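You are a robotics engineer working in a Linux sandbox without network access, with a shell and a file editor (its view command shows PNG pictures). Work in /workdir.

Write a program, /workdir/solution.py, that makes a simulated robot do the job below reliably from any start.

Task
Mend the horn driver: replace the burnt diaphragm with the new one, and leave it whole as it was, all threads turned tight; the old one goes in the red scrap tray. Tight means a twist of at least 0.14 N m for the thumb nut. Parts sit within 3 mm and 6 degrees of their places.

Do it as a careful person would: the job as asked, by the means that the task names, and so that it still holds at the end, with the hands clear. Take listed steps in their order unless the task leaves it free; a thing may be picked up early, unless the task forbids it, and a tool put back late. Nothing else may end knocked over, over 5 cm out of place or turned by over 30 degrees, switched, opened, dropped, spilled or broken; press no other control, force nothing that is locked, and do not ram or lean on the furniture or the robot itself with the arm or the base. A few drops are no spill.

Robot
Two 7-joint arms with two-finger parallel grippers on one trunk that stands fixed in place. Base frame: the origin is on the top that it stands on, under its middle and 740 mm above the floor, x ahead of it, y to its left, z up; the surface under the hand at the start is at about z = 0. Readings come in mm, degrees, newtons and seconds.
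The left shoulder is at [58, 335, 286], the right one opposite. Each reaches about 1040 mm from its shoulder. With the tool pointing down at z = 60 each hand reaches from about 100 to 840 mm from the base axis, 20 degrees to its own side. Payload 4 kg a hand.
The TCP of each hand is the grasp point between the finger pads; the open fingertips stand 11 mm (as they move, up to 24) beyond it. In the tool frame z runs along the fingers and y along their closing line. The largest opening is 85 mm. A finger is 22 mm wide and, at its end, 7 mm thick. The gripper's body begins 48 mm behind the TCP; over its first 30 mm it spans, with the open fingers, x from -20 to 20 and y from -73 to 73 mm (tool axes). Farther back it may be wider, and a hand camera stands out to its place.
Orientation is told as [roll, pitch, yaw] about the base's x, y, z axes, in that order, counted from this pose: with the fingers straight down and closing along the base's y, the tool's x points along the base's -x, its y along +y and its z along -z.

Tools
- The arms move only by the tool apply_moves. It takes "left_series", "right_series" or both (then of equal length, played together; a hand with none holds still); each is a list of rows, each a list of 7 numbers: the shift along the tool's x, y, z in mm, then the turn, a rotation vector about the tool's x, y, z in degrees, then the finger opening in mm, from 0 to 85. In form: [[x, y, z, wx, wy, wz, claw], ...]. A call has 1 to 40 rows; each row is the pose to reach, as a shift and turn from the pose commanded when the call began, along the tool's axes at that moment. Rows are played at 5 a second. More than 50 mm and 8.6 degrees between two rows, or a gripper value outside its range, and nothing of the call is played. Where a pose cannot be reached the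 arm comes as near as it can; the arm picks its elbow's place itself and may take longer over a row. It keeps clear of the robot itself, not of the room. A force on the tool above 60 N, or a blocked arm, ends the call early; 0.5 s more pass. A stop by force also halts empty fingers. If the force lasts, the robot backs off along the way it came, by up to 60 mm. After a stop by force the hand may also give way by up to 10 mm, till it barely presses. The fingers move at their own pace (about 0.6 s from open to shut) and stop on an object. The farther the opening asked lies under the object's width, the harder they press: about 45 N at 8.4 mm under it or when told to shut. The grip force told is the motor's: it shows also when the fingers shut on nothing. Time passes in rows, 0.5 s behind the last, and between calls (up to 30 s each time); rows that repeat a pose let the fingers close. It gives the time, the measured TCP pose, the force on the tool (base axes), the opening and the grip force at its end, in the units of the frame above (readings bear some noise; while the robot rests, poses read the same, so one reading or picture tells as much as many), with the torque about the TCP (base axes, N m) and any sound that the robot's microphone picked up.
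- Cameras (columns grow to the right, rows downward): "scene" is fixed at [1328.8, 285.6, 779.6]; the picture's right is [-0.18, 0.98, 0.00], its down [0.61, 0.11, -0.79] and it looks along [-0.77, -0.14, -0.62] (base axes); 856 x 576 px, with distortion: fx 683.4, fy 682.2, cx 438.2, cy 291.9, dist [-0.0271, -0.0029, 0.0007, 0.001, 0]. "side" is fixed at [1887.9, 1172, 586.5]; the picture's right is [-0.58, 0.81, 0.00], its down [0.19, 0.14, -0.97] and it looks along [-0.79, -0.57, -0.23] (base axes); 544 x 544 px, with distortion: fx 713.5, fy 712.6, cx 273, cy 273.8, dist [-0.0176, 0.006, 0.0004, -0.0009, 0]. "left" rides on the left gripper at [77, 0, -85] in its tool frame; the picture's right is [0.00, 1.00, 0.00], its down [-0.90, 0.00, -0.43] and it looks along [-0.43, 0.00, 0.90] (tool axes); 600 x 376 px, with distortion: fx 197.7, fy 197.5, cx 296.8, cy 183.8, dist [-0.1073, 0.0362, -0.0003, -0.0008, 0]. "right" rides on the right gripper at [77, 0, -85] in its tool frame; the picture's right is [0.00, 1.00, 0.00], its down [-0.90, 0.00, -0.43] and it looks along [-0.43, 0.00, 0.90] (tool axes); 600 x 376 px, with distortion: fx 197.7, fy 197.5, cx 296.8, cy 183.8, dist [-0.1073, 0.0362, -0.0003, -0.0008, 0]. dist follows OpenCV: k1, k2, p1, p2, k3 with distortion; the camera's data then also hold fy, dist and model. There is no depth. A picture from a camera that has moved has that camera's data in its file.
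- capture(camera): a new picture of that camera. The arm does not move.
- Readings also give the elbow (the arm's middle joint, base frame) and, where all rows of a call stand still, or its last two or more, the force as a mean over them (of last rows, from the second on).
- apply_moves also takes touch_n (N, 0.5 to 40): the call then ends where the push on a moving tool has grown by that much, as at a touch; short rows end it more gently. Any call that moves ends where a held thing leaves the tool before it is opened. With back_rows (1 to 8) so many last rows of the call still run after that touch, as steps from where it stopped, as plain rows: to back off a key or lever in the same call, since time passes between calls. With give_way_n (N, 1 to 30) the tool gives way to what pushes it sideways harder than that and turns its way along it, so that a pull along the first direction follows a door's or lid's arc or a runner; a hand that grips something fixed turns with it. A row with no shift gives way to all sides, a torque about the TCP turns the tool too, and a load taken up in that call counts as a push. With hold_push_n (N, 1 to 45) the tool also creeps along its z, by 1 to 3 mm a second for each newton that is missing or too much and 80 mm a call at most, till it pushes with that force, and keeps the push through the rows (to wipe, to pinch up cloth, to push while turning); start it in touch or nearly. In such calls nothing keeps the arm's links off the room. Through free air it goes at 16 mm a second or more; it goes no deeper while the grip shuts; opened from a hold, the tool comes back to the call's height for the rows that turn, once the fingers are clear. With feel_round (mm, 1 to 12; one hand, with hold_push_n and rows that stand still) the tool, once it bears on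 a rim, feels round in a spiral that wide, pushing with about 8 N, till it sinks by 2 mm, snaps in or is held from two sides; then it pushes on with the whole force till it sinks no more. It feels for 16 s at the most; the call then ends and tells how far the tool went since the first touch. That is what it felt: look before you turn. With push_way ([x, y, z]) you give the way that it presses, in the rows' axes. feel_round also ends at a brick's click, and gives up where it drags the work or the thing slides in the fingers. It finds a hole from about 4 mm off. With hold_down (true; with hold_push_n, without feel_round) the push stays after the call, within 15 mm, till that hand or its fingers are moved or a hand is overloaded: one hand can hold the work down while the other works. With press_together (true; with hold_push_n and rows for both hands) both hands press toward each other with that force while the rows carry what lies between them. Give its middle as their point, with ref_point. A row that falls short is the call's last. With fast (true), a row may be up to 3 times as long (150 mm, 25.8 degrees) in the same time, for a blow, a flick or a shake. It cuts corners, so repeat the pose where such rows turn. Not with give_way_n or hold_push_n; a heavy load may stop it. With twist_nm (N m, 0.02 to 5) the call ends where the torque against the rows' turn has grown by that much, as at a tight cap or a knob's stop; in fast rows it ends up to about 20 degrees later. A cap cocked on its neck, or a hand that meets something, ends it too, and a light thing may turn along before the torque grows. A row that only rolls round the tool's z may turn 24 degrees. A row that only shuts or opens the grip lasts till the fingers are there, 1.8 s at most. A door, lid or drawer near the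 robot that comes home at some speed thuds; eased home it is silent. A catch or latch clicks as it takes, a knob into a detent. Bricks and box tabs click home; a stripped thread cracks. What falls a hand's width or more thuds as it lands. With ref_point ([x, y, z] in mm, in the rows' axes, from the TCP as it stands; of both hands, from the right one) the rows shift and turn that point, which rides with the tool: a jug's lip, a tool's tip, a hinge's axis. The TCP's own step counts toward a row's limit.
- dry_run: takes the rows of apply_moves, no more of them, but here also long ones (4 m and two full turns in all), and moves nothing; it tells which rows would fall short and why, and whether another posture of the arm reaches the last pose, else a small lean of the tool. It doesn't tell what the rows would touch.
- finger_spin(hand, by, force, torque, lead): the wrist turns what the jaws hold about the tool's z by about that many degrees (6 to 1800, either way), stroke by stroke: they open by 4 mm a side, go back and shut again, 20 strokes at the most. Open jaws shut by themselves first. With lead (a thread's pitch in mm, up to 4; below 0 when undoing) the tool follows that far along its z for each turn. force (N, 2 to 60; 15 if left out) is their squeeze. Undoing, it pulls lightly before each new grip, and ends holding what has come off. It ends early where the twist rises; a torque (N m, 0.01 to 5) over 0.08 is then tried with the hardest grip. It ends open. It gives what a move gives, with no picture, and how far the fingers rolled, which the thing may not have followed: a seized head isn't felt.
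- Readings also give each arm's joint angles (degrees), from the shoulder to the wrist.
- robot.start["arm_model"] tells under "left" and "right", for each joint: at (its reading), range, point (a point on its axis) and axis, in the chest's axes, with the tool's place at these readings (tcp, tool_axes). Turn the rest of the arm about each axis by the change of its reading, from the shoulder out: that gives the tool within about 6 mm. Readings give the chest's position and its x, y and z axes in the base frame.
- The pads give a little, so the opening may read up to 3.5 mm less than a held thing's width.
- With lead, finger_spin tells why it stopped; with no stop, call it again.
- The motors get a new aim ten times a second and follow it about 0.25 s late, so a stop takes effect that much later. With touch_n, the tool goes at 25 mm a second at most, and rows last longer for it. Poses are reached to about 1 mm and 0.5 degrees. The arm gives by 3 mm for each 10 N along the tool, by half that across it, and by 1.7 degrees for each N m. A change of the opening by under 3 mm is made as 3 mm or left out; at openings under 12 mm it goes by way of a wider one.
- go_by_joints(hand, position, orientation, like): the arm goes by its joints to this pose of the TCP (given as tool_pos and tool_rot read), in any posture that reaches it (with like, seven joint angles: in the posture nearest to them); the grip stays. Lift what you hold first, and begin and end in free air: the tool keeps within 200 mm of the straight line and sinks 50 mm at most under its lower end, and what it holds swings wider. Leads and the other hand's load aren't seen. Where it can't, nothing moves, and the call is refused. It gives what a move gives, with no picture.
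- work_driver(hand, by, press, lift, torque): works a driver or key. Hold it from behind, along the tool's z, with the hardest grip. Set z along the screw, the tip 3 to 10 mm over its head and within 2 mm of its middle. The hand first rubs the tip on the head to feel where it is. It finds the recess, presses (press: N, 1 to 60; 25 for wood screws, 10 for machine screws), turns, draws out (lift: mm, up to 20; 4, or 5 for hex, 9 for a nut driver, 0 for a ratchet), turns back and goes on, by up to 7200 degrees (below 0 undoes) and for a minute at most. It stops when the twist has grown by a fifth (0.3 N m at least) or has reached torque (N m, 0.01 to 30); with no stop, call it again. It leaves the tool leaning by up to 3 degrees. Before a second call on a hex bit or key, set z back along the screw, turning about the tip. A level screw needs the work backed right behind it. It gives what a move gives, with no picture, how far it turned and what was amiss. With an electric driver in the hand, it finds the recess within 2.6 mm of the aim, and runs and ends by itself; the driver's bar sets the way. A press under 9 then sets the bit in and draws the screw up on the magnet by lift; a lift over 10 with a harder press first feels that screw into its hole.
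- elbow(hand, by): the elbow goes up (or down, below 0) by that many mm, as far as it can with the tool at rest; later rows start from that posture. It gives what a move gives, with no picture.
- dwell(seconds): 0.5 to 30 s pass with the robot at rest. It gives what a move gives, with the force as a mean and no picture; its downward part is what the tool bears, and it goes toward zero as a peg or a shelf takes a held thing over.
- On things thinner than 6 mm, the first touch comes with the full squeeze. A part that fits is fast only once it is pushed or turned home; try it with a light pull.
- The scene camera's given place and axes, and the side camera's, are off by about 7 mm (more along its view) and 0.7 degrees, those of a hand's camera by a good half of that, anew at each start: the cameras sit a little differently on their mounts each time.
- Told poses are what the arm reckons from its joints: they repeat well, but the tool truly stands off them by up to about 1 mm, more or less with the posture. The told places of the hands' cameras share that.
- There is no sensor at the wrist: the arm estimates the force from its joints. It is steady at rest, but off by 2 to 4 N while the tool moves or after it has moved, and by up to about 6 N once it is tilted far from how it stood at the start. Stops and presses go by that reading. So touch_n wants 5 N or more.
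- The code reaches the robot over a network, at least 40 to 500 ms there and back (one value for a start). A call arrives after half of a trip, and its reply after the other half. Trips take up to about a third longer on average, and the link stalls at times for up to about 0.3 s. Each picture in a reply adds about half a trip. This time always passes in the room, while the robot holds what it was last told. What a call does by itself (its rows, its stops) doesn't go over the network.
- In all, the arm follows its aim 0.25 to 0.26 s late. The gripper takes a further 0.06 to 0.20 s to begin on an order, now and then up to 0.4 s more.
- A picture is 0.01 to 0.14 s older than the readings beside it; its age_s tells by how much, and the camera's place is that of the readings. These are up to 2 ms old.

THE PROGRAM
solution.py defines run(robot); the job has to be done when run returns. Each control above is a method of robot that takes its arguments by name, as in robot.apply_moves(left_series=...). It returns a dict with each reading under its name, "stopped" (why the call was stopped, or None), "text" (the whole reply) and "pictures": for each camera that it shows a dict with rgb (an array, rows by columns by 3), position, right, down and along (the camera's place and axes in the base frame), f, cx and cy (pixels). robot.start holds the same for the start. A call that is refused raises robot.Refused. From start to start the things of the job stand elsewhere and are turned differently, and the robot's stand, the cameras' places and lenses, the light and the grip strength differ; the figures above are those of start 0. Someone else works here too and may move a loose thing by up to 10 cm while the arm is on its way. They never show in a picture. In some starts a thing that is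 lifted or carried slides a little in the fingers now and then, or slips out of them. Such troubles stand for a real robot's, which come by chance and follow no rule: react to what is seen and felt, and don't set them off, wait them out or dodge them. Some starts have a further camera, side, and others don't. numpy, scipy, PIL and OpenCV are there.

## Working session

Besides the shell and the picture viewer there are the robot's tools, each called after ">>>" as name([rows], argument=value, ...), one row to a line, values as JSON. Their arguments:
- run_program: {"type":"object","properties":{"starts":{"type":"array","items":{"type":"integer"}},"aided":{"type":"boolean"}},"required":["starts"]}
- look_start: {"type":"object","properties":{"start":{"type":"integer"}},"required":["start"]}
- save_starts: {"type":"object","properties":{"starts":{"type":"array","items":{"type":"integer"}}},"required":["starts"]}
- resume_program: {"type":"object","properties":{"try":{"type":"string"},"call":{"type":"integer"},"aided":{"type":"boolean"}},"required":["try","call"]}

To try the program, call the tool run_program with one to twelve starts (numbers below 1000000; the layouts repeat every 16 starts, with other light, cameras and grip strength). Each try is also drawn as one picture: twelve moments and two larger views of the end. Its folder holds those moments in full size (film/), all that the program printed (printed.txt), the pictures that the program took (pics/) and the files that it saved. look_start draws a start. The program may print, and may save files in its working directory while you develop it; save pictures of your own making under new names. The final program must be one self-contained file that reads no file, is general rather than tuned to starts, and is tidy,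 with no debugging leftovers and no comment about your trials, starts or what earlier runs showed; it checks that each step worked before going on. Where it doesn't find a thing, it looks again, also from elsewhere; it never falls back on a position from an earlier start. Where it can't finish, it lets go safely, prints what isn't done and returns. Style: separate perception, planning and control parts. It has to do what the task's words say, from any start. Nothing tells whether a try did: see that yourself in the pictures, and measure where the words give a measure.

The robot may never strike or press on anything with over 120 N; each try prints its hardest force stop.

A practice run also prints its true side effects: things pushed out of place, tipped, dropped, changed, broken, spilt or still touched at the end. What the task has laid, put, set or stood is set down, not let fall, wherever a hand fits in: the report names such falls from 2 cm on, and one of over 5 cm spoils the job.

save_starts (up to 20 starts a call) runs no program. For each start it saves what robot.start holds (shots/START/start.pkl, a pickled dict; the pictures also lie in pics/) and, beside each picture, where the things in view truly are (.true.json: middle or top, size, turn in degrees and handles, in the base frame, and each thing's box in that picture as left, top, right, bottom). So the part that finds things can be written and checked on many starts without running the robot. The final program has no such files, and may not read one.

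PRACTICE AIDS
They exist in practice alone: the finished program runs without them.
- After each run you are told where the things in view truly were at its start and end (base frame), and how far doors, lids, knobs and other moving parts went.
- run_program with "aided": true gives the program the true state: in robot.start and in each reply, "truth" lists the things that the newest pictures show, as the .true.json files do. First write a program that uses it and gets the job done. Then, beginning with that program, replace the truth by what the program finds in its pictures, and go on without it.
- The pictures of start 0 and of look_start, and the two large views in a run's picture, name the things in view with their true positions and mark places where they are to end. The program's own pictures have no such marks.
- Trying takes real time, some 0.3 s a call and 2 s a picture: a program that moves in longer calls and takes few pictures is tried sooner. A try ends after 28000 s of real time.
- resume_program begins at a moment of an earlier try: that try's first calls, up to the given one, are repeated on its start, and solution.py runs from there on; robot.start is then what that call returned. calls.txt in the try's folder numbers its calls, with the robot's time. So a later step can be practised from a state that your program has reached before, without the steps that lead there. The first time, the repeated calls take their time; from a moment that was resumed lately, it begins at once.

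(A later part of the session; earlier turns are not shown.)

```bash
cd /workdir && cat src/d_planning.py
```

```text
# ======================================================================================
# Planning
# ======================================================================================

TRAVEL_HEIGHT = 380.0


@dataclass(eq=False)
class Part:
    """A thing of the job and where it was last seen."""
    name: str
    kind: Kind
    frame: Frame
    seat: Frame = None       # its place in the driver's frame
    seated: bool = False
    lost: bool = False       # fell or was not where expected: to be searched for
    found_anew: bool = False  # by a search, and not yet confirmed from close by
    turned: float = 0.0      # a seated nut: degrees from tight


@dataclass
class Goal:
    """Where a part is to go: the frames that will do (none: any free spot near), and who works there."""
    hand: 'Hand'
    near: np.ndarray
    targets: tuple = ()
    on_driver: bool = False

    def allows(self, hand, part):
        """Either hand may fit the cover or a diaphragm; all else is left to the goal's hand."""
        return hand is self.hand or (self.on_driver and part.kind is not NUT)


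class Reach:
    """What one arm can reach with its elbow up."""
    NEAREST, FARTHEST, WRIST_BEND, WRIST_ROLL = 246.0, 728.0, 113.0, 152.0

    def __init__(self, model, chest):
        points = np.array(model['point'], float)
        self.shoulder = chest([*points[0, :2], points[1, 2]])
        self.upper, self.fore = length(points[3] - points[1]), length(points[5] - points[3])
        self.hand = length(np.array(model['tcp']) - points[5])

    def middle_yaw(self, point):
        """The yaw at which the wrist's roll is in the middle of its range."""
        return bearing(point - self.shoulder) - 180

    @property
    def parked(self):
        """The pose out at its own side in which the arm is in nobody's way."""
        place = [*(self.shoulder + polar(400, 60 * np.sign(self.shoulder[1])))[:2], TRAVEL_HEIGHT]
        return tool_pose(place, self.middle_yaw(place))

    def pose(self, frame):
        return pose_of(frame, self.middle_yaw(frame.p))

    def joints(self, poses):
        """Wrist and elbow points."""
        wrist = poses[..., :3] - self.hand * tool_axes(poses)[..., 2]
        out = wrist - self.shoulder
        distance = length(out)
        cosine = (self.upper ** 2 + distance ** 2 - self.fore ** 2) / (2 * self.upper * distance)
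        rise = np.arcsin(out[..., 2] / distance) + np.arccos(np.clip(cosine, -1, 1))
        return wrist, self.shoulder + self.upper * polar(np.cos(rise), bearing(out), np.sin(rise))

    def links(self, pose):
        """Points along the arm, from the shoulder to the TCP."""
        wrist, elbow = self.joints(pose[None])
        joints = [self.shoulder, elbow[0], wrist[0], pose[:3]]
        return np.concatenate([np.linspace(a, b, 6) for a, b in zip(joints, joints[1:])])

    def camera_over(self, point, yaw):
        """A pose at travel height with the camera above a point and the yaw near this one, or None."""
        poses = np.array([tool_pose([*(point + polar(77, turned))[:2], TRAVEL_HEIGHT], turned)
                          for turned in self.middle_yaw(point) + np.arange(-135, 136, 15)])
        poses = poses[self.margin(poses) > 5]
        return poses[np.argmin(np.abs(wrap(poses[:, 3] - yaw)))] if len(poses) else None

    def margin(self, poses):
        """How far inside the arm's limits each pose lies, in mm or degrees."""
        axes = tool_axes(poses)
        wrist, elbow = self.joints(poses)
        forearm = (wrist - elbow) / length(wrist - elbow)[:, None]
        distance = length(wrist - self.shoulder)
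        bend = np.degrees(np.arccos(np.clip((forearm * axes[..., 2]).sum(1), -1, 1)))
        roll = poses[:, 3] - self.middle_yaw(wrist)
        hinge = np.cross(axes[..., 2], forearm)
        true_roll = np.degrees(np.arctan2((hinge * axes[..., 0]).sum(1), (hinge * axes[..., 1]).sum(1)))
        leaning = length(poses[:, 4:]) > 5
        twisted = np.abs(wrap(-true_roll - roll)) * leaning
        roll = roll + wrap(-true_roll - roll) * leaning
        return np.min([distance - self.NEAREST, self.FARTHEST - distance, 2 * (self.WRIST_BEND - bend),
                       self.WRIST_ROLL - np.abs(roll), 75 - twisted, np.where(leaning, bend - 20, 99)], 0)


def hand_spheres(opening):
    """Spheres round fingers, gripper, wrist and camera, in the tool frame: x, y, z and radius."""
    tip, half = fingertip(opening), opening / 2
    pairs = [(-6, half + 3.5, tip - 5, 5), (6, half + 3.5, tip - 5, 5), (0, half + 4, tip - 20, 12),
             (0, half + 12, tip - 42, 16), (0, half / 2 + 32, -50, 21), (0, 30, -75, 25), (76, 25, -88, 26)]
    column = [(0, 0, z, 46) for z in (-115, -155, -195, -235)] + [(0, 0, -300, 55), (76, 0, -88, 26)]
    return np.array(pairs + [(x, -y, z, r) for x, y, z, r in pairs] + column, float)


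def part_spheres(kind, hold):
    points = np.concatenate([one.rim(np.arange(0, 360, 30), one.foot) for one in kind.rounds])
    return np.column_stack([hold(points), np.zeros(len(points))])


def grip(kind, yaw, lean=0.0):
    """The tool's frame in a part's frame, for a grip that leans about the closing line."""
    axes = turn(yaw * UP) @ turn([0, lean, 0]) @ TOOL_DOWN
    tip = fingertip(kind.width)
    if kind is NUT:
        depth = np.interp(abs(lean), (0, 60, 90, 150), (4.7, 4.5, 9.0, -0.5))
        return Frame(21.5 * UP - (tip - depth) * axes[:, 2], axes)
    tip_height = max(kind.grip_height - tip, 2 + 11 * abs(np.sin(np.radians(lean))))
    return Frame(tip_height * UP - tip * axes[:, 2], axes)


def grips(part, for_driver):
    """Ways to take a part; on the driver the fingers have to be upright and between the studs."""
    kind = part.kind
    if kind is NUT:
        if part.frame.tilt < 45:
            return [grip(kind, yaw) for yaw in range(0, 360, 15)]
        yaws = (0, 180) if part.frame.tilt < 135 else range(0, 360, 15)
        leans = (60, 90) if part.frame.tilt < 135 else (150,)
        return [grip(kind, yaw, sign * lean) for yaw in yaws for lean in leans for sign in (1, -1)]
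    if for_driver or kind is COVER:
        return [grip(kind, yaw) for yaw in range(30, 360, 60)]
    return [grip(kind, yaw, lean) for yaw in range(0, 360, 15)
            for lean in (0, 6, -6, 11, -11, 16, -16, 23, -23, 31, -31)]


class Planner:
    """Knows what stands where, and chooses poses, routes and free spots."""
    ROOMY, TIGHT, FINE = 25.0, 4.0, 35.5

    def __init__(self, table, hands, parts, found):
        self.table, self.hands, self.parts, self.kept = table, hands, parts, []
        known = np.any([span(table.cells, place) < radius for place, radius in found], 0)
        heights = np.where(known, 0, table.heights)
        for column in [hand.reach.shoulder for hand in hands] + [np.zeros(3)]:
            heights[span(table.cells, column) < 130] = 0
            heights[span(table.cells, column) < 52] = 330
        self.levels = np.arange(5.0, 420.0, 15.0)
        self.distance = ndimage.distance_transform_edt(heights[..., None] < self.levels,
                                                       sampling=(table.STEP, table.STEP, 15)) - 3
        bare = (table.wood | ndimage.binary_dilation(known, iterations=3)) & table.extent & ~table.mat
        self.elbow_room = table.STEP * ndimage.distance_transform_edt(bare & (heights == 0))

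    def block(self, place, radius):
        """Keep free spots away from a place that turned out to be taken."""
        self.elbow_room = np.minimum(self.elbow_room, span(self.table.cells, place) - radius)

    def clearance(self, hand, poses, opening, ignore=(), load=None, at_once=False):
        """For each pose, the least distance of the hand and its load from all that stands about.
        The other arm counts as parked unless the move is to be made at once."""
        spheres = hand_spheres(opening)
        fingers = spheres[:, 3] <= 12
        if load is not None:
            spheres = np.concatenate([spheres, part_spheres(load.kind, hand.hold)])
        points = poses[:, None, :3] + np.einsum('nij,kj->nki', tool_axes(poses), spheres[:, :3])
        wrist, elbow = hand.reach.joints(poses)
        points = np.concatenate([points] + [(wrist + k * (elbow - wrist))[:, None] for k in (0.25, 0.5)], 1)
        radii = np.concatenate([spheres[:, 3], [46, 46]])
        index = (points - [*self.table.cells[0, 0, :2], self.levels[0]]) / [self.table.STEP, self.table.STEP, 15]
        gap = ndimage.map_coordinates(self.distance, np.moveaxis(index, -1, 0), order=1, mode='nearest')
        gap += np.maximum(points[..., 2] - self.levels[-1], 0)
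        body = np.flatnonzero(~fingers)
        gap[:, body] = np.minimum(gap[:, body], points[:, body, 2] - MAT_TOP / 2)
        for part in self.parts:
            if part not in ignore and part is not load and not part.lost:
                centre, radius, top = self.bulk(part)
                gap = np.minimum(gap, np.hypot(np.maximum(span(points, centre) - radius, 0),
                                               np.maximum(points[..., 2] - top, 0)))
        for other in self.hands:
            if other is not hand:
                links = other.reach.links(other.pose if at_once else other.reach.parked)
                gap = np.minimum(gap, length(points[:, :, None] - links).min(2) - 60)
        return (gap - radii).min(1)

    @staticmethod
    def bulk(part):
        """Middle, radius and top of an upright cylinder round a part."""
        corners = np.concatenate([part.frame(one.rim(np.arange(0, 360, 45), z))
                                  for one in part.kind.rounds for z in (one.foot, one.top)])
        centre = corners.mean(0)
        radius = 74 if part.kind is TRAY else span(corners, centre).max()
        return centre, radius, max(corners[:, 2].max(), STUD_TOP * (part.kind is OPEN_DRIVER))

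    def merit(self, hand, poses, opening, ignore=(), load=None):
        """How good each pose is by room, reach and lean; minus infinity where it won't do."""
        room, margin = self.clearance(hand, poses, opening, ignore, load), hand.reach.margin(poses)
        merit = np.minimum(room, self.ROOMY) + 0.7 * np.minimum(margin, 15) - 0.5 * length(poses[:, 4:])
        return np.where((room > self.TIGHT) & (margin > 0), merit, -np.inf)

    def best(self, hand, poses, opening, ignore=(), load=None, cost=0.0):
        """The best of the poses, a near one if several are as good, and its merit."""
        poses = np.array(poses)
        merit = self.merit(hand, poses, opening, ignore, load) - cost - 0.03 * np.abs(poses[:, 3] - hand.pose[3])
        return poses[np.argmax(merit)], merit.max()

    def viewpoint(self, hand, point, back, height, yaw):
        """A pose that looks down on a point from back mm behind it, if possible at this yaw."""
        inward = polar(1, bearing(hand.reach.shoulder - point))
        poses, costs = [], []
        for turned in np.append(hand.reach.middle_yaw(point) + np.arange(-150, 151, 15), yaw):
            sideways = polar(1, turned + 90) * np.sign(polar(1, turned + 90) @ inward + 1e-9)
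            for higher, farther, aside in product((0, 25, 60, 120, 200), (0, 35), (0, 40, 80, -40)):
                place = point + polar(back + farther, turned) + aside * sideways
                poses.append(tool_pose([*place[:2], height + higher], turned))
                costs.append(0.25 * abs(turned - yaw) + 0.2 * higher + 0.25 * farther + 0.2 * abs(aside))
        pose, merit = self.best(hand, poses, hand.claw, load=hand.load, cost=np.array(costs))
        if not np.isfinite(merit):
            raise Trouble(f'the {hand.side} hand has no place to look at {np.round(point)} from')
        return pose

    def beneath(self, part, *places):
        """The part, and the things that it sits on or in at these places."""
        return [part] + [other for other in self.parts if other.kind is not NUT and any(
            span(place, other.frame.p) < other.kind.radius + 5 for place in places)]

    def put_pose(self, hand, targets):
        """The best tool pose that has the hand's load at one of the target frames; None if none."""
        part = hand.load
        poses = [hand.reach.pose(target @ hand.hold.inverse()) for target in targets]
        pose, merit = self.best(hand, poses, part.kind.gap, self.beneath(part, targets[0].p))
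        return pose if np.isfinite(merit) else None

    def serves(self, hand, goal):
        """Whether a hand can put its load at the goal as it holds it."""
        upright = hand.hold.R[2, 2] < -0.99
        if hand.load.kind is DIAPHRAGM:
            upright = upright and abs(wrap(bearing(hand.hold.R[0]) - 30, 60)) < 8
        return ((upright or not goal.on_driver) and goal.allows(hand, hand.load)
                and self.put_pose(hand, goal.targets) is not None)

    def transfer(self, part, hand, ways, targets):
        """The best pose for a hand to take a part in so that it can put it at one of the targets,
        and the merit of that."""
        picks = np.array([hand.reach.pose(part.frame @ way) for way in ways])
        merits = (self.merit(hand, picks, part.kind.gap, self.beneath(part, part.frame.p))
                  - 0.02 * np.abs(picks[:, 3] - hand.pose[3]))
        best, total = None, -np.inf
        for k in np.argsort(-merits):
            if merits[k] + self.FINE <= total + 1 or merits[k] == -np.inf:
                break
            puts = np.array([hand.reach.pose(target @ ways[k]) for target in targets])
            merit = (self.merit(hand, puts, part.kind.gap, self.beneath(part, targets[0].p))
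                     - 0.01 * np.abs(puts[:, 3] - picks[k, 3])).max()
            if merits[k] + merit > total:
                best, total = picks[k], merits[k] + merit
        return best, total

    def stopovers(self, part, hands, near):
        """Sets of frames to put a part down at: erect, or for a nut that can't be erected at once, lying."""
        spots = self.free_spots(part, hands, near)
        postures = [Frame.upright([0, 0, 0])] + nut_postures()[2:3] * (part.kind is NUT)
        return [[Frame.upright(place, yaw) @ posture for place in spots for yaw in range(0, 360, 30)]
                for posture in postures]

    def next_move(self, part, goal, busy, fussy):
        """Who takes a part in which pose, and the stopovers to put it down at where it can't go
        straight to its goal. If fussy, a stopover is also preferred to a cramped direct move."""
        options = []
        for hand in self.hands:
            bonus = 10 * (hand is busy)
            if goal.targets and goal.allows(hand, part) and (part.kind is not NUT or part.frame.tilt < 45):
                pose, merit = self.transfer(part, hand, grips(part, goal.on_driver or part.seated), goal.targets)
                options.append((merit + bonus + (22 if fussy else 1000), hand, pose, None))
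        for hand in self.hands:
            if max([-np.inf] + [option[0] for option in options]) < 2 * self.FINE + 10:
                for rank, stops in enumerate(self.stopovers(part, {hand, goal.hand}, goal.near)):
                    pose, merit = self.transfer(part, hand, grips(part, part.seated), stops) if stops else (None, -np.inf)
                    options.append((merit - 200 * rank - 0.02 * span(part.frame.p, hand.reach.shoulder) + 15, hand, pose, stops))
        merit, hand, pose, stops = max(options, key=lambda option: option[0])
        note('move', part.name, [(o[1].side, round(o[0], 1), o[3] is None) for o in options], pose)
        if not np.isfinite(merit):
            raise Trouble(f'no hand can take the {part.name} and put it where it belongs')
        return hand, pose, stops

    def sector(self, hand, nut):
        """The yaws (low, high) between which a hand can turn a nut on its stud, and their merit."""
        point = (self.parts[0].frame @ nut.seat)(NUT.grip_height * UP)
        ignore = self.beneath(nut, point)
        yaws = hand.reach.middle_yaw(point) + np.arange(-130, 131, 10)
        merits = self.merit(hand, np.array([tool_pose(point, yaw) for yaw in yaws]), NUT.gap, ignore)
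        options = [(merits[i:i + steps + 1].min() + 0.6 * steps - 0.02 * abs(yaws[i] + 5 * steps - yaws.mean()),
                    yaws[i], yaws[i + steps]) for steps in (19, 14, 9, 5) for i in range(len(yaws) - steps)]
        merit, low, high = max(options)
        return low, high, merit - 0.01 * abs(span(point, hand.reach.shoulder) - 430)

    def free_spots(self, part, hands, near, count=3):
        """Spots of bare table for a part, roomy, within all these hands' reach and close to near."""
        cells = self.table.cells[::3, ::3].reshape(-1, 3)
        room = self.table.at(self.elbow_room, cells) - part.kind.radius
        cells, room = cells[room > 20], room[room > 20]
        score = np.minimum(room, 80) - 0.3 * span(cells, near) + np.minimum(span(cells, (0, 0)) - 270, 0)
        for hand in hands:
            distance = span(cells, hand.reach.shoulder)
            inside = np.minimum(distance - 245, 705 - distance)
            score = score + np.where(inside > 0, 0.5 * np.minimum(inside, 90), -np.inf)
        for other in self.parts:
            if other is not part and not other.lost:
                centre, radius, _ = self.bulk(other)
                apart = span(cells, centre) - radius - part.kind.radius
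                score = score + np.where(apart > 30, np.minimum(apart - 60, 0), -np.inf)
        for kind, place in self.kept:
            if kind is not part.kind:
                score = score + 3 * np.minimum(span(cells, place) - kind.radius - part.kind.radius - 50, 0)
        spots = []
        while len(spots) < count and np.isfinite(score).any():
            spots.append(cells[np.argmax(score)])
            score[span(cells, spots[-1]) < 70] = -np.inf
        return spots

    def keep_spot(self, part, hands, near):
        """Keep the best free spot for a part that will need it later."""
        self.kept += [(part.kind, place) for place in self.free_spots(part, hands, near, 1)]

    def route(self, hand, goal):
        """Waypoints from the hand's pose to the goal: as low and as short as is safe."""
        for wanted in (15, 5):
            router = Router(self, hand, goal, wanted)
            way = router.straight() or router.round_about()
            if way:
                return way
        raise Trouble(f'the {hand.side} hand has no free way to {np.round(goal[:3])}')


class Router:
    """Finds a way for one move that keeps the wanted distance, except close to its two ends."""
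    BATCH, CLEAR_HEIGHT = 80, 135.0

    def __init__(self, planner, hand, goal, wanted):
        self.planner, self.hand, self.wanted = planner, hand, wanted
        self.ends = np.array([hand.pose, goal])
        self.room_at_ends = self._room(self.ends)
        self.slack = min(0, hand.reach.margin(self.ends).min()) - 3

    def _room(self, poses):
        return self.planner.clearance(self.hand, poses, self.hand.claw, load=self.hand.load, at_once=True)

    def _free(self, poses):
        away = np.array([span(poses, end) + 1.5 * np.abs(poses[:, 3] - end[3]) for end in self.ends])
        needed = np.minimum(self.wanted, (self.room_at_ends[:, None] - 2 + 0.25 * away).min(0))
        return (self.hand.reach.margin(poses) >= self.slack) & (self._room(poses) >= needed)

    def _free_legs(self, starts, ends):
        starts, ends = np.broadcast_arrays(np.atleast_2d(starts), np.atleast_2d(ends))
        return self._free(np.linspace(starts, ends, 30).reshape(-1, 6)).reshape(30, -1).all(0)

    def _cost(self, starts, ends):
        change = ends - starts
        climb = np.maximum(change[..., 2], 0) * (3 if self.hand.load else 0.5)
        return length(change[..., :3]) + 0.4 * np.abs(change[..., 3]) + climb

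    def straight(self):
        """In one leg, or up, across and down."""
        start, goal = self.ends
        top = self.ends[:, 2].max()
        for middle in [[]] + [[raised(end, top + by - end[2]) for end in self.ends] for by in (0, 25, 60)]:
            way = np.array([start, *middle, goal])
            if self._free_legs(way[:-1], way[1:]).all():
                return list(way[1:])
        return None

    def round_about(self):
        """Up over the parts, by one or two points of a lattice, and down again."""
        first, last = (raised(end, max(self.CLEAR_HEIGHT - end[2], 0)) for end in self.ends)
        first, last = (up if self._free_legs(end, up)[0] else end for end, up in zip(self.ends, (first, last)))
        vias = np.array([tool_pose(place + z * UP, yaw)
                         for place in grid((140, 740), (-640, 640), 60).reshape(-1, 3)
                         for z in (self.CLEAR_HEIGHT, 240, TRAVEL_HEIGHT)
                         for yaw in (first[3], last[3], self.hand.reach.middle_yaw(place))])
        vias = vias[self._free(vias)]
        vias = vias[np.argsort(self._cost(first, vias) + self._cost(vias, last))]
        outward, homeward = np.zeros((0, 6)), np.zeros((0, 6))
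        for k in range(0, len(vias), self.BATCH):
            batch = vias[k:k + self.BATCH]
            out, home = self._free_legs(first, batch), self._free_legs(batch, last)
            if (out & home).any():
                return [first, batch[out & home][0], last, self.ends[1]]
            outward, homeward = np.concatenate([outward, batch[out]]), np.concatenate([homeward, batch[home]])
            a, b = np.repeat(outward, len(homeward), 0), np.tile(homeward, (len(outward), 1))
            order = np.argsort(self._cost(first, a) + self._cost(a, b) + self._cost(b, last))
            order = order[::1 + len(order) // (3 * self.BATCH)]
            joined = order[self._free_legs(a[order], b[order])] if len(order) else order
            if len(joined):
                return [first, a[joined[0]], b[joined[0]], last, self.ends[1]]
        return None
```

```bash
cd /workdir && cat src/e_control.py src/z_dev.py src/z_hooks.py
```

```text
# ======================================================================================
# Control
# ======================================================================================

HOVER = 30.0  # how far above its working pose a hand comes and goes


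class Slipped(Trouble):
    """The held part has left the fingers."""


class Link:
    """The robot and its newest readings."""

    def __init__(self, robot):
        self.robot, self.readings = robot, robot.start

    def call(self, control, **arguments):
        """Run a control; returns why it was stopped, or None."""
        try:
            self.readings = getattr(self.robot, control)(**arguments)
        except self.robot.Refused as refusal:
            raise Trouble(f'{control} was refused: {refusal}') from None
        return self.readings['stopped']


class Hand:
    """One arm with its gripper and camera."""
    ROW_SHIFT, ROW_TURN, ROW_ROLL, TOUCH, SQUEEZE = 45.0, 8.2, 23.9, 6.0, 8.8

    def __init__(self, link, side):
        self.link, self.side = link, side
        start = link.readings
        chest = Frame(np.array(start['chest position'], float), np.array(start['chest axes'], float).T)
        self.reach = Reach(start['arm_model'][side], chest)
        self.sign = np.sign(self.reach.shoulder[1])
        self.camera = None
        self.claw = min(85.0, self.opening)
        self.load, self.hold = None, None  # the held part and its frame in the tool
        self.firm = True                   # whether the load still sits as it was taken

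    def read(self, name):
        return np.array(self.link.readings[f'{self.side}_{name}'], float)

    @property
    def opening(self):
        return float(self.read('opening'))

    @property
    def frame(self):
        angles = Rotation.from_euler('xyz', self.read('tool_rot'), degrees=True)
        return Frame(self.read('tool_pos'), angles.as_matrix() @ TOOL_DOWN)

    @property
    def pose(self):
        frame = self.frame
        return pose_of(frame, self.reach.middle_yaw(frame.p) - self.sign * self.read('joint angles')[6])

    @property
    def load_frame(self):
        return self.frame @ self.hold

    def view(self):
        picture = self.link.robot.capture(camera=self.side)['pictures'][self.side]
        if self.camera is None:
            self.camera = Camera(picture, self.frame)
        return View(picture, self.camera, self.frame, self.opening)

    def play(self, rows, **options):
        """Play rows; raises Slipped if the load is gone afterwards. Returns why it stopped, or None."""
        series = [[float(value) for value in row] for row in rows]
        stopped = self.link.call('apply_moves', **{f'{self.side}_series': series}, **options)
        if self.load and self.opening < self.load.kind.width - 5:
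            part, self.load = self.load, None
            part.frame, part.lost = self.load_frame, True
            raise Slipped(f'the {part.name} slipped out of the fingers')
        return stopped

    def follow(self, waypoints, step=ROW_SHIFT, settle=2, **options):
        """Go straight from waypoint to waypoint. Returns why it stopped, or None."""
        poses, last = [], self.pose
        for waypoint in waypoints:
            if length(waypoint - last) > 0.05:
                poses += [*between([last, waypoint], step, self.ROW_TURN), waypoint]
            last = waypoint
        poses += [last] * settle
        base = self.frame
        for first in range(0, len(poses), 40):
            frames = [base.inverse() @ tool_frame(pose) for pose in poses[first:first + 40]]
            stopped = self.play([[*f.p, *rotvec(f.R), self.claw] for f in frames], **options)
            if stopped:
                return stopped
            base = base @ frames[-1]
            if length(self.frame.p - base.p) > 10 or length(rotvec(self.frame.R.T @ base.R)) > 6:
                raise Trouble(f'the {self.side} hand fell short of {np.round(base.p)}')
        return None

    def go(self, waypoints, settle=2):
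        stopped = self.follow(waypoints, settle=settle)
        if stopped:
            raise Trouble(f'the {self.side} hand was stopped on its way: {stopped}')

    def shift(self, vector, step, settle=0, **options):
        """Move by a vector (base axes) from the commanded pose. Returns why it stopped, or None."""
        count = int(np.clip(np.ceil(length(vector) / step), 1, 40 - settle))
        local = self.frame.R.T @ vector
        shares = [*np.arange(1, count + 1) / count] + [1] * settle
        return self.play([[*(local * share), 0, 0, 0, self.claw] for share in shares], **options)

    def jaws(self, opening):
        self.claw = float(np.clip(opening, 0, 85))
        self.play([[0, 0, 0, 0, 0, 0, self.claw]] * 2)

    def squeeze(self, kind):
        self.jaws(kind.width - self.SQUEEZE)

    def feels(self, kind):
        """Whether the fingers have stopped at the width of such a part."""
        return abs(self.opening - kind.width) < 2.5

    def take_on(self, part):
        """Count the part between the fingers as the load; shutting them has centred it."""
        self.load, self.hold, self.firm = part, self.frame.inverse() @ part.frame, True
        self.hold.p[1] -= self.hold(0.75 * part.kind.height * UP)[1]

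    def let_go(self):
        """Open the fingers a little and rise off the part."""
        self.load = None
        self.jaws(self.opening + 11)
        self.shift(HOVER * UP, 10, settle=1)

    def raise_elbow(self):
        """Bring the elbow back up where the wrist's turns have let it wander."""
        ideal = self.reach.joints(self.pose[None])[1][0]
        if length(ideal - self.read('elbow')) > 70:
            before = self.read('elbow')
            self.link.call('elbow', hand=self.side, by=float(ideal[2] - self.read('elbow')[2] + 15))
            note('elbow', ideal, before, self.read('elbow'))

    def sink_onto(self, pose, point=(0, 0, 0), within=0.3):
        """Come down to a pose, and again with a correction while a point of the tool misses its
        place. The joints' friction leaves the same error after the same approach."""
        goal = tool_frame(pose)(point)
        if self.follow([pose], step=5, touch_n=self.TOUCH + 2):
            return False
        for _ in range(3):
            miss = (goal - self.frame(point)) * [1, 1, 0]
            note('sink', miss)
            if length(miss) < within:
                break
            rows = [self.frame.R.T @ (miss + z * UP) for z in (4, 8, 8, 4, 0, 0, 0)]
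            self.play([[*row, 0, 0, 0, self.claw] for row in rows])
        return True

    def touch_down(self, height, early):
        """Go down until the tool bears on something, which is expected at this height of the TCP
        or up to early mm above it."""
        if self.pose[2] > height + early + 2:
            self.shift((height + early - self.pose[2]) * UP, 5, touch_n=self.TOUCH + 2)
        for _ in range(3):
            before = self.pose[2]
            stopped = self.shift((height - 6 - before) * UP, 1.6, settle=1, touch_n=self.TOUCH)
            note('touch', stopped, self.pose[2] - height, self.read('force'))
            if not stopped or self.pose[2] < height + 1.5 or before - self.pose[2] < 1:
                return

    def feel_for_hole(self):
        self.play([[0, 0, 0, 0, 0, 0, self.claw]] * 3, hold_push_n=8, feel_round=3)

    def comes_free(self):
        """Pull lightly; a part that holds is left as it was."""
        height = self.frame.p[2]
        if not self.shift(6 * UP, 1.2, settle=1, touch_n=self.TOUCH):
            return True
        self.shift((height - self.frame.p[2]) * UP, 3, settle=1)
        return False

    def roll(self, angle, rate=ROW_ROLL, **options):
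        """Turn the tool about its axis (above 0: clockwise from above). Returns why it stopped."""
        steps = np.linspace(0, angle, int(np.ceil(abs(angle) / rate)) + 1)[1:]
        return self.play([[0, 0, 0, 0, 0, step, self.claw] for step in steps], **options)

    def regrip(self, angle, rise, kind):
        """Open a little, roll back by an angle, follow the thread by rise and shut again."""
        wide, opening = kind.width + 9, kind.width - self.SQUEEZE
        steps = np.linspace(0, angle, int(np.ceil(abs(angle) / self.ROW_ROLL)) + 1)
        rows = [[0, 0, 0, 0, 0, step, wide] for step in steps]
        self.claw = opening
        return self.play(rows + [[0, 0, -rise, 0, 0, angle, claw] for claw in (wide, opening)])


import time as _time
_LOG = []
_CLOCK = [lambda: 0.0]
def _fmt(x):
    if isinstance(x, (str, type(None), bool, np.bool_)): return str(x)
    if isinstance(x, Frame): return f'F{np.round(x.p,2).tolist()} yaw {x.yaw:.1f} tilt {x.tilt:.1f}'
    try: return str(np.round(np.asarray(x, float), 2).tolist())
    except Exception: return str(x)
def note(*a):
    line = f'{_CLOCK[0]():7.1f} ' + ' '.join(_fmt(x) for x in a)
    if globals().get('ECHO'): print(line)
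    else:
        with open('log.txt', 'a') as f: f.write(line + '\n')

import pickle as _pickle, traceback as _tb
_VIEWS = []
def _truth(r):
    return '; '.join(f"{t['name'][:9]} {t.get('centre') or t.get('top')} {t.get('yaw')}".replace('.0','') for t in r.get('truth') or [] if t['name'][:5] not in ('teal ',) and 'leaflet' not in t['name'])
_call = Link.call
def _logged_call(self, control, **a):
    _CLOCK[0] = lambda: self.readings['t']
    s = _call(self, control, **a); _N[0] += 1
    txt = self.readings.get('text', '')
    if s or 'sound' in txt or 'short' in txt: note('   #%d' % _N[0], control, s, ' | '.join(l for l in txt.splitlines() if not re.match(r'(left|right|chest|t:)', l))[:260])
    return s
import re
_N = [0]
Link.call = _logged_call
def _view(self):
    r = self.link.robot.capture(camera=self.side); picture = r['pictures'][self.side]; _N[0] += 1
    if self.camera is None: self.camera = Camera(picture, self.frame)
    note('   #%d view %d' % (_N[0], len(_VIEWS)), self.side, self.pose[:4].round(), _truth(r))
    _VIEWS.append(dict(pic={k: (cv2.imencode('.png', v)[1] if k == 'rgb' else v) for k, v in picture.items()}, p=self.frame.p, R=self.frame.R, side=self.side, opening=self.opening,
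                       mount=(self.camera.mount.p, self.camera.mount.R), wood=self.camera.wood, calibrated=self.camera.calibrated, truth=r.get('truth'),
                       load=self.load and self.load.name, hold=self.load and (self.hold.p.copy(), self.hold.R.copy())))
    return View(picture, self.camera, self.frame, self.opening)
Hand.view = _view
_run = run
def run(robot):
    try: _run(robot)
    except Exception: note(_tb.format_exc()); raise
    finally:
        _pickle.dump(_VIEWS, open('views.pkl', 'wb')); print('t', _CLOCK[0]())
```

```bash
cd /workdir && cat src/f_job.py
```

```text
class Arms:
    """Both hands, moved one at a time along planned routes."""
    SURVEY = {'right': ((330, -60, -10), (540, -80, -90), (620, -330, -270), (350, -420, -180)),
              'left': ((300, 620, -90), (440, 380, -180), (560, 170, -270), (300, 130, -300))}

    def __init__(self, robot):
        link = Link(robot)
        self.hands = [Hand(link, 'right'), Hand(link, 'left')]
        self.planner, self.busy = None, None

    def survey_poses(self, hand):
        return [tool_pose((x, y, TRAVEL_HEIGHT), yaw) for x, y, yaw in self.SURVEY[hand.side]]

    def holder(self, part):
        return next((hand for hand in self.hands if hand.load is part), None)

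    def move(self, hand, pose):
        for other in self.hands:
            if other is not hand:
                self.park(other)
        self.busy = hand
        hand.go(self.planner.route(hand, pose))

    def park(self, hand):
        if span(hand.pose, hand.reach.parked) > 30:
            hand.go(self.planner.route(hand, hand.reach.parked))
            hand.raise_elbow()

    def withdraw(self):
        """Get the busy hand off whatever it was at; it keeps its load only if that comes along."""
        hand = self.busy
        if hand is None or hand.pose[2] > 150:
            return
        if hand.load and hand.shift(HOVER * UP, 5, touch_n=12):
            hand.load.frame, hand.load = hand.load_frame, None
        if not hand.load:
            hand.jaws(max(hand.claw, hand.opening + 9))
            hand.shift(HOVER * UP, 10, settle=1)


# ======================================================================================
# The job: looking
# ======================================================================================

class Sight:
    """Takes the cameras where they are needed and keeps the parts' frames up to date."""

    def __init__(self, arms):
        self.arms = arms
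        self.table = self._survey()
        places = {}
        for kind, foot in ((closed_driver([True] * 3), 0.0), (DIAPHRAGM, HOLDER_TOP), (TRAY, TRAY_FLOOR)):
            places[kind.name] = self.table.candidates(kind, foot)
            if not places[kind.name]:
                raise Trouble(f'the {kind.name} is not to be seen')
        self.driver = Part('horn driver', OPEN_DRIVER, Frame.upright(places['horn driver'][0]))
        self.tray = Part('scrap tray', TRAY, Frame.upright(places[TRAY.name][0]))
        self.new = Part('new diaphragm', DIAPHRAGM, Frame.upright(places[DIAPHRAGM.name][0]))
        self.old = Part('burnt diaphragm', DIAPHRAGM, None, seated=True)
        self.cover = Part('cover', COVER, None, Frame.upright(PLATE_TOP * UP), True)
        self.nuts = [Part(f'thumb nut {k + 1}', NUT, None, Frame.upright(stud + FLANGE_TOP * UP), True)
                     for k, stud in enumerate(STUDS)]
        self.parts = [self.driver, self.tray, self.new, self.old, self.cover, *self.nuts]
        self.false_leads = []
        self._place_driver(self.driver.frame, 0)
        found = [(part.frame.p, part.kind.radius + 30) for part in (self.driver, self.tray, self.new)]
        self.planner = arms.planner = Planner(self.table, arms.hands, self.parts, found)
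        note('survey', *[_ for part in self.parts[:3] for _ in (part.name, part.frame.p)])

    def _survey(self):
        """Look over the whole table from high up, with one hand after the other."""
        right, left = self.arms.hands
        views = {hand: [hand.view()] for hand in (right, left)}
        for hand in (right, left):
            hand.go([raised(hand.pose, TRAVEL_HEIGHT - hand.pose[2])], settle=0)
        outer, *inner = self.arms.survey_poses(left)
        for hand, poses in ((left, [outer]), (right, self.arms.survey_poses(right)), (left, inner)):
            for pose in poses:
                hand.go([pose])
                views[hand].append(hand.view())
        for hand, own in views.items():
            hand.camera.learn_wood(own)
        table = Table(views[right] + views[left])
        for place in table.candidates(closed_driver([True] * 3), 0.0)[:1]:
            for point, yaw in table.overlooks(place):
                pose = left.reach.camera_over(point, yaw)
                if pose is not None:
                    left.go([pose])
                    views[left].append(left.view())
        return Table(views[right] + views[left])

    def _place_driver(self, frame, key=None):
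        """Note the driver's frame and, if given, the key: the yaw of its red dot in that frame."""
        self.driver.frame = frame
        if key is not None:
            self.old.seat = self.new.seat = Frame.upright(PLATE_TOP * UP, key)
        for part in self.parts:
            if part.seated:
                risen = PITCH * min(part.turned, THREAD_TURN) / 360
                part.frame = frame @ part.seat @ Frame.upright(risen * UP)

    def floor_at(self, point):
        """The height of what a loose thing rests on at this place; None where that is not known."""
        if span(point, self.driver.frame.p) < OPEN_DRIVER.radius + 5 or self.table.at(self.table.heights, point) > 0:
            return None
        return None if self.table.at(self.table.mat, point) else 0.0

    def look(self, hand, point, back, height, yaw):
        """A view of a point, past the hand's load; the load's place in the fingers is checked too."""
        self.arms.move(hand, self.planner.viewpoint(hand, point, back, height, yaw))
        view = hand.view()
        if not hand.load:
            return view
        hand.hold, hand.firm = in_fingers(view, hand.load.kind, hand.hold)
        return view.past(hand.load.kind.rounds, hand.load_frame)

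    def calibrate(self, hand, part, kind):
        """Find the camera's true place on the hand by looking at one thing from several sides."""
        floor, middle_yaw = part.frame.p[2], hand.reach.middle_yaw(part.frame.p)
        side = 1 if hand.pose[3] > middle_yaw else -1
        views, frames = [], []
        for back, above, turned in ((45, 130, 100), (45, 35, 100), (45, 35, 0), (45, 35, -100), (0, 35, -100)):
            view = self.look(hand, part.frame.p, back, floor + max(kind.height, 30) + above, middle_yaw + side * turned)
            frame = measure([view], kind, part.frame, 25 if views else 130, self._twins(part))
            if frame is None:
                part.lost = not views and part is not self.driver
                raise Trouble(f'the {part.name} is not where it was')
            part.frame = Frame.upright([*frame.p[:2], floor], frame.yaw)
            views.append(view)
            frames.append(frame)
        frame = calibrate(hand.camera, views, kind.shape, frames, floor)
        if frame is None:
            raise Trouble(f'the views of the {part.name} do not agree')
        part.frame = Frame.upright([*frame.p[:2], floor], frame.yaw)

    def see_driver(self, hand, yaw):
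        """Measure the driver from close by. Returns the view."""
        kind = closed_driver([nut.seated for nut in self.nuts]) if self.cover.seated else OPEN_DRIVER
        before = self.driver.frame
        if not hand.camera.calibrated:
            self.calibrate(hand, self.driver, kind)
            self._note_driver(self.driver.frame, before)
        load = hand.load.kind if hand.load else None
        back, height = {None: (45, 120), NUT: (45, 138), DIAPHRAGM: (60, 120), COVER: (95, 150)}[load]
        misses = 0
        for _ in range(5):
            before = self.driver.frame
            view = self.look(hand, before.p, back, height + 60 * misses, yaw + 40 * misses)
            frame = measure([view], kind, before, 20) or measure([view], kind, before, 130)
            if frame is not None:
                self._note_driver(frame, before)
                if misses == 0 and span(frame.p, before.p) < 20:
                    return view
            misses = misses + 1 if frame is None else 0
        raise Trouble('the horn driver cannot be made out')

    def _note_driver(self, frame, before):
        """Keep the studs' numbers: the closed driver looks the same after a third of a turn."""
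        key = 120 * np.round(wrap(frame.yaw - before.yaw) / 120)
        self._place_driver(frame @ Frame.upright([0, 0, 0], -key), None if self.cover.seated else key)

    def see_tray(self, hand, yaw):
        """Measure the tray. Returns the view."""
        for higher in (0, 0, 60, 120):
            before = self.tray.frame
            view = self.look(hand, before.p, 70, 135 + higher, yaw)
            frame = measure([view], TRAY, before, 130)
            if frame is not None:
                self.tray.frame = Frame.upright([*frame.p[:2], before.p[2]], frame.yaw)
                if span(frame.p, before.p) < 30:
                    return view
        raise Trouble('the scrap tray cannot be made out')

    def _twins(self, part):
        """Places of the other things that look like this one."""
        return [self.planner.bulk(other)[0] for other in self.parts
                if other.kind is part.kind and other is not part and not other.lost]

    def _spot(self, view, part, reach, others=()):
        """Move a part's frame to where it shows within reach. Returns how far, or None if it doesn't."""
        centre = self.planner.bulk(part)[0]
        near = np.array([*centre[:2], 0 if part.lost else part.frame.p[2] * (part.frame.tilt < 45)])
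        place, score = spot(view, part.kind, near, reach, [*self._twins(part), *others])
        note('spot', part.name, place, score)
        if score < 0.25:
            return None
        part.frame = Frame.upright(place, part.frame.yaw) if part.lost else Frame(part.frame.p + place - near, part.frame.R)
        return span(place, near)

    def locate(self, hand, part, yaw):
        """Measure a part just before it is taken. Returns False if it has to be looked at anew."""
        if part.seated:
            self.see_driver(hand, yaw)
            return True
        if not hand.camera.calibrated:
            self.calibrate(hand, part, part.kind)
        centre, _, top = self.planner.bulk(part)
        views = [self.look(hand, centre, 50, top + 75, yaw)]
        moved = self._spot(views[0], part, 15)
        if moved is None or moved > 12:
            moved = self._spot(views[0], part, 130)
        if moved is not None and moved > 30:
            return False
        frame = None
        if moved is not None:
            centre = self.planner.bulk(part)[0]
            views.append(self.look(hand, centre, 0, top + 48, yaw))
            if part.kind is NUT:
                frame = recognise_nut(views, np.array([*centre[:2], top - 6]), self.floor_at)
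            else:
                frame = recognise_disc(views, part.kind, part.frame, self.floor_at)
        if frame is None or (part.kind is DIAPHRAGM and is_burnt(views[0], frame) != (part is self.old)):
            self.false_leads += [part.frame.p] * (moved is not None and part.found_anew)
            part.lost = True
            raise Trouble(f'the {part.name} is not where it was')
        part.frame, part.found_anew = frame, False
        return True

    def search(self, part):
        """Look for a lost part: first round its last place, then over the whole table."""
        last = np.array([*part.frame.p[:2], 0])
        hands = sorted(self.arms.hands, key=lambda hand: abs(span(last, hand.reach.shoulder) - 450))
        looks = [(hands[0], self.planner.viewpoint(hands[0], last, 60, height, hands[0].reach.middle_yaw(last) + turned), reach)
                 for height, turned, reach in ((200, 0, 160), (260, 90, 260), (260, -90, 260))]
        looks += [(hand, pose, 700) for hand in hands for pose in self.arms.survey_poses(hand)]
        for hand, pose, reach in looks:
            hand.claw = 85.0
            self.arms.move(hand, pose)
            if self._spot(hand.view(), part, reach, self.false_leads) is not None:
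                part.lost, part.found_anew = False, True
                return
        self.false_leads = []
        raise Trouble(f'the {part.name} is nowhere to be seen')


# ======================================================================================
# The job: handling
# ======================================================================================

class Handling:
    """Takes, carries, sets down, fits and screws the parts."""
    TIGHT_TWIST = 0.2

    def __init__(self, arms, sight):
        self.arms, self.sight, self.planner = arms, sight, sight.planner

    def grasp(self, hand, part, pose):
        """Come down over a part and shut the fingers on it."""
        hand.claw = part.kind.gap
        self.arms.move(hand, raised(pose, HOVER))
        if not hand.sink_onto(pose):
            raise Trouble(f'the fingers met something on their way down to the {part.name}')
        hand.squeeze(part.kind)
        if not hand.feels(part.kind):
            hand.jaws(part.kind.gap)
            raise Trouble(f'the fingers missed the {part.name}')

    def lift(self, hand, part):
        """Lift the part that the fingers are shut on."""
        part.seated = False
        hand.take_on(part)
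        if hand.shift(HOVER * UP, 8, settle=1, touch_n=15):
            raise Trouble(f'the {part.name} is caught')

    def fetch(self, part, goal):
        """Bring a part into a hand that can put it at its goal, by way of the table if need be.
        Returns that hand, or None if the goal was any free spot and the part now stands on one."""
        fussy, seen_by = True, None
        for _ in range(12):
            hand = self.arms.holder(part)
            if hand is None:
                if part.lost:
                    self.sight.search(part)
                hand, pose, stops = self.planner.next_move(part, goal, self.arms.busy, fussy)
                if hand is not seen_by:
                    hand.claw = part.kind.gap
                    seen_by = hand if self.sight.locate(hand, part, pose[3]) else None
                    continue
                self.grasp(hand, part, pose)
                self.lift(hand, part)
                if stops is None:
                    return hand
            elif hand.firm and goal.targets and self.planner.serves(hand, goal):
                return hand
            self.put_aside(hand, goal)
            if not goal.targets:
                return None
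            fussy, seen_by = False, None
        raise Trouble(f'the {part.name} cannot be got hold of')

    def put_aside(self, hand, goal):
        """Set the load down on a free spot of the table within reach of the goal's hand."""
        part = hand.load
        for stops in self.planner.stopovers(part, {hand, goal.hand}, goal.near):
            pose = self.planner.put_pose(hand, stops) if stops else None
            if pose is not None:
                break
        else:
            raise Trouble(f'there is no free spot on the table for the {part.name}')
        place = (tool_frame(pose) @ hand.hold).p * [1, 1, 0]
        stops = [stop for stop in stops if span(stop.p, place) < 45]
        if length(pose[4:]) < 35:
            view = self.sight.look(hand, place, 45 + part.kind.radius, 110, pose[3])
            if not is_bare(view, place, part.kind.radius + 20):
                self.planner.block(place, part.kind.radius + 20)
                raise Trouble(f'the spot chosen for the {part.name} is taken')
        self.set_down(hand, stops)

    def set_down(self, hand, targets):
        """Lower the load onto one of the targets until it rests, and let go."""
        part, pose = hand.load, self.planner.put_pose(hand, targets)
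        if pose is None:
            raise Trouble(f'the {part.name} cannot be set down there')
        self.arms.move(hand, raised(pose, HOVER))
        hand.touch_down(pose[2], early=12)
        note('down', part.name, hand.pose[2] - pose[2], hand.read('force'))
        if hand.pose[2] > pose[2] + 12:
            self.planner.block(pose[:3], part.kind.radius + 20)
            raise Trouble(f'something lies under the {part.name}')
        resting = tool_frame(pose) @ hand.hold
        part.frame = Frame(np.array([*hand.load_frame.p[:2], resting.p[2]]), resting.R)
        hand.let_go()

    def fit(self, hand, yaw=None):
        """Put the load into its seat on the driver, with the tool at this yaw if it is a nut."""
        part = hand.load

        def seat_pose():
            seat = self.sight.driver.frame @ part.seat
            if yaw is None:
                return hand.reach.pose(seat @ hand.hold.inverse())
            offset = tool_axes(tool_pose(seat.p, yaw)) @ hand.hold.p
            return tool_pose([*(seat.p - offset)[:2], THREAD_START - offset[2]], yaw)

        self.sight.see_driver(hand, seat_pose()[3])
        if not hand.firm:
            raise Trouble(f'the {part.name} has shifted in the fingers')
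        pose = seat_pose()
        self.arms.move(hand, raised(pose, HOVER))
        hand.sink_onto(raised(pose, part.kind.entry + 5), hand.hold.p)
        hand.touch_down(pose[2], early=part.kind.entry + 5)
        note('fit', part.name, hand.pose[:3] - pose[:3], hand.read('force'))
        if hand.pose[2] > pose[2] + 2:
            hand.feel_for_hole()
            note('felt', part.name, hand.pose[:3] - pose[:3], hand.read('force'))
        if hand.pose[2] > pose[2] + 2:
            hand.firm = False
            raise Trouble(f'the {part.name} does not sink into its seat')

    def turner(self, nut):
        """The hand to turn a nut with, and the yaws between which it does."""
        options = [(hand, *self.planner.sector(hand, nut)) for hand in self.arms.hands]
        hand, low, high, merit = max(options, key=lambda option: option[3] + 8 * (option[0] is self.arms.busy))
        note('turner', nut.name, [(o[0].side, *np.round(o[1:]).tolist()) for o in options])
        if not np.isfinite(merit):
            raise Trouble(f'no hand can turn {nut.name}')
        return hand, low, high

    def grasp_seated_nut(self, hand, nut, yaw):
        hand.claw = NUT.gap
        if not shows_nut(self.sight.see_driver(hand, yaw), nut.frame):
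            nut.seated, nut.lost = False, True
            raise Trouble(f'{nut.name} is not on its stud')
        self.grasp(hand, nut, tool_pose(nut.frame(NUT.grip_height * UP), yaw))

    def regrip(self, hand, nut, angle):
        height = FLANGE_TOP + NUT.grip_height + PITCH * np.clip(nut.turned, 0, THREAD_TURN) / 360
        hand.regrip(angle, height - hand.pose[2], NUT)
        if not hand.feels(NUT):
            raise Trouble(f'the fingers lost {nut.name}')

    def unscrew(self, nut):
        """Turn a nut off its stud, stroke by stroke, and lift it. Returns the hand."""
        hand, low, high = self.turner(nut)
        self.grasp_seated_nut(hand, nut, low)
        while nut.turned < 2 * THREAD_TURN:
            hand.roll(low - high)
            nut.turned += high - low
            note('undo', nut.turned, hand.pose, hand.read('force'), hand.read('wrist_torque'))
            if nut.turned > 0.85 * THREAD_TURN and hand.comes_free():
                nut.frame = Frame.upright(hand.frame(NUT.grip_height * UP))
                self.lift(hand, nut)
                return hand
            self.regrip(hand, nut, high - low)
        nut.turned = THREAD_TURN / 2
        raise Trouble(f'{nut.name} does not come off')

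    def start_nut(self, hand, nut, low, high):
        """Put the held nut on its stud and turn it until the thread has caught."""
        self.fit(hand, high)
        hand.roll(high - low)
        if hand.comes_free():
            raise Trouble(f'the thread of {nut.name} has not caught')
        hand.load, nut.seated, nut.turned = None, True, THREAD_TURN - (high - low)
        self.regrip(hand, nut, low - high)

    def tighten(self, hand, nut, low, high):
        """Run a gripped nut down, the last part slowly, until it resists twice in a row."""
        resisted = 0
        while resisted < 2:
            if nut.turned < -THREAD_TURN / 2:
                nut.turned = THREAD_TURN / 4
                raise Trouble(f'{nut.name} does not get tight')
            start, slowly = hand.pose[3], nut.turned < high - low + 330
            stopped = hand.roll(start - low, 6 if slowly else Hand.ROW_ROLL,
                                twist_nm=self.TIGHT_TWIST * (1 if slowly else 1.5))
            turned = start - hand.pose[3]
            nut.turned -= turned
            resisted = 0 if not stopped else resisted + 1 if turned < 25 else 1
            note('tighten', nut.turned, turned, stopped, hand.pose, hand.read('force'), hand.read('wrist_torque'))
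            if resisted < 2:
                self.regrip(hand, nut, hand.pose[3] - high)
        nut.turned = 0.0
        hand.let_go()


# ======================================================================================
# The job: its steps
# ======================================================================================

class Repair:
    """The steps of the repair. Each can be begun again from whatever state it was left in."""
    TRIES = 6

    def __init__(self, arms):
        self.arms, self.sight = arms, Sight(arms)
        self.handling = Handling(arms, self.sight)
        self.planner = self.sight.planner

    def steps(self):
        sight = self.sight
        return ([('measure the driver', self.meet_driver, sight.driver)]
                + [(f'take off {part.name}', self.take_off, part) for part in (*sight.nuts, sight.cover)]
                + [('put the burnt diaphragm in the tray', self.scrap, sight.old)]
                + [(f'fit the {part.name}', self.put_on, part) for part in (sight.new, sight.cover)]
                + [(f'screw on {nut.name}', self.screw_on, nut) for nut in sight.nuts]
                + [('check the driver', self.check_driver, sight.driver),
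                   ('check the tray', self.scrap, sight.old)])

    def worker(self):
        """The hand that is best placed for work at the driver."""
        return max(self.arms.hands, key=lambda hand: np.nan_to_num(
            [self.planner.sector(hand, nut)[2] for nut in self.sight.nuts], neginf=-50).sum())

    def meet_driver(self, driver):
        hand = self.worker()
        self.sight.see_driver(hand, hand.reach.middle_yaw(driver.frame.p))
        self.planner.keep_spot(self.sight.old, self.arms.hands, driver.frame.p)
        self.planner.keep_spot(self.sight.cover, [self.worker()], driver.frame.p)

    def take_off(self, part):
        driver = self.sight.driver
        if part.lost:
            self.sight.search(part)
        if part.seated and part.kind is NUT:
            self.handling.unscrew(part).raise_elbow()
        if self.arms.holder(part) or span(part.frame.p, driver.frame.p) < driver.kind.radius + part.kind.radius + 25:
            hand = self.arms.holder(part) or self.worker()
            self.handling.fetch(part, Goal(hand, driver.frame.p))

    def scrap(self, part):
        tray = self.sight.tray
        hand = min(self.arms.hands, key=lambda hand: span(tray.frame.p, hand.reach.shoulder))

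        def in_tray():
            return tuple(tray.frame @ Frame.upright([0, 0, 0], yaw) for yaw in range(0, 360, 15))

        if part.lost or self.arms.holder(part) or span(part.frame.p, tray.frame.p) > 45:
            hand = self.handling.fetch(part, Goal(hand, part.frame.p, in_tray()))
            pose = self.planner.put_pose(hand, in_tray())
            self.sight.see_tray(hand, hand.pose[3] if pose is None else pose[3])
            self.handling.set_down(hand, in_tray())
        view = self.sight.see_tray(hand, hand.reach.middle_yaw(tray.frame.p))
        frame = measure([view], DIAPHRAGM, Frame.upright(tray.frame.p, part.frame.yaw), 40)
        if frame is None:
            part.lost = True
            raise Trouble('the burnt diaphragm does not show in the tray')
        part.frame = frame

    def put_on(self, part):
        driver = self.sight.driver
        if not part.seated:
            hand = self.handling.fetch(part, Goal(self.worker(), driver.frame.p, (driver.frame @ part.seat,), True))
            self.handling.fit(hand)
            part.seated = True
            hand.let_go()
        hand = self.arms.busy
        try:
            view = self.sight.see_driver(hand, hand.pose[3])
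            if part.kind is DIAPHRAGM and not shows_seated(view, part.frame):
                raise Trouble(f'the {part.name} does not sit in its place')
        except Trouble:
            part.seated = False
            raise

    def screw_on(self, nut):
        hand, low, high = self.handling.turner(nut)
        if nut.seated:
            self.handling.grasp_seated_nut(hand, nut, high)
        else:
            seat = self.sight.driver.frame @ nut.seat
            targets = tuple(seat @ Frame.upright([0, 0, 0], yaw) for yaw in range(0, 360, 45))
            self.handling.fetch(nut, Goal(hand, seat.p, targets, True))
            self.handling.start_nut(hand, nut, low, high)
        self.handling.tighten(hand, nut, low, high)
        hand.raise_elbow()

    def check_driver(self, driver):
        hand = self.arms.busy
        view = self.sight.see_driver(hand, hand.pose[3])
        for nut in self.sight.nuts:
            if not shows_nut(view, nut.frame):
                nut.seated, nut.lost = False, True
                self.screw_on(nut)

    def attempt(self, step, part):
        """Do a step, and begin it again after a trouble."""
        for left in reversed(range(self.TRIES)):
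            try:
                return step(part)
            except Trouble as trouble:
                note('TROUBLE', str(trouble))
                if not left:
                    raise
                print(f'{trouble}; trying again')
                with suppress(Trouble):
                    self.arms.withdraw()

    def leave(self):
        """Set down whatever is still held and take the hands away."""
        for hand in self.arms.hands:
            for _ in range(3):
                with suppress(Trouble):
                    if hand.load:
                        self.handling.put_aside(hand, Goal(hand, hand.pose[:3]))
        for hand in self.arms.hands:
            with suppress(Trouble):
                self.arms.park(hand)


def run(robot):
    try:
        repair = Repair(Arms(robot))
    except Trouble as trouble:
        print(f'Nothing is done: {trouble}.')
        return
    steps = repair.steps()
    try:
        while steps:
            note('STEP', steps[0][0])
            repair.attempt(*steps[0][1:])
            steps.pop(0)
        print('The horn driver is mended.')
    except Trouble as trouble:
        print(f'Stopped, as {trouble}. Not done: {"; ".join(step[0] for step in steps)}.')
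        with suppress(Trouble):
            repair.arms.withdraw()
    repair.leave()
```

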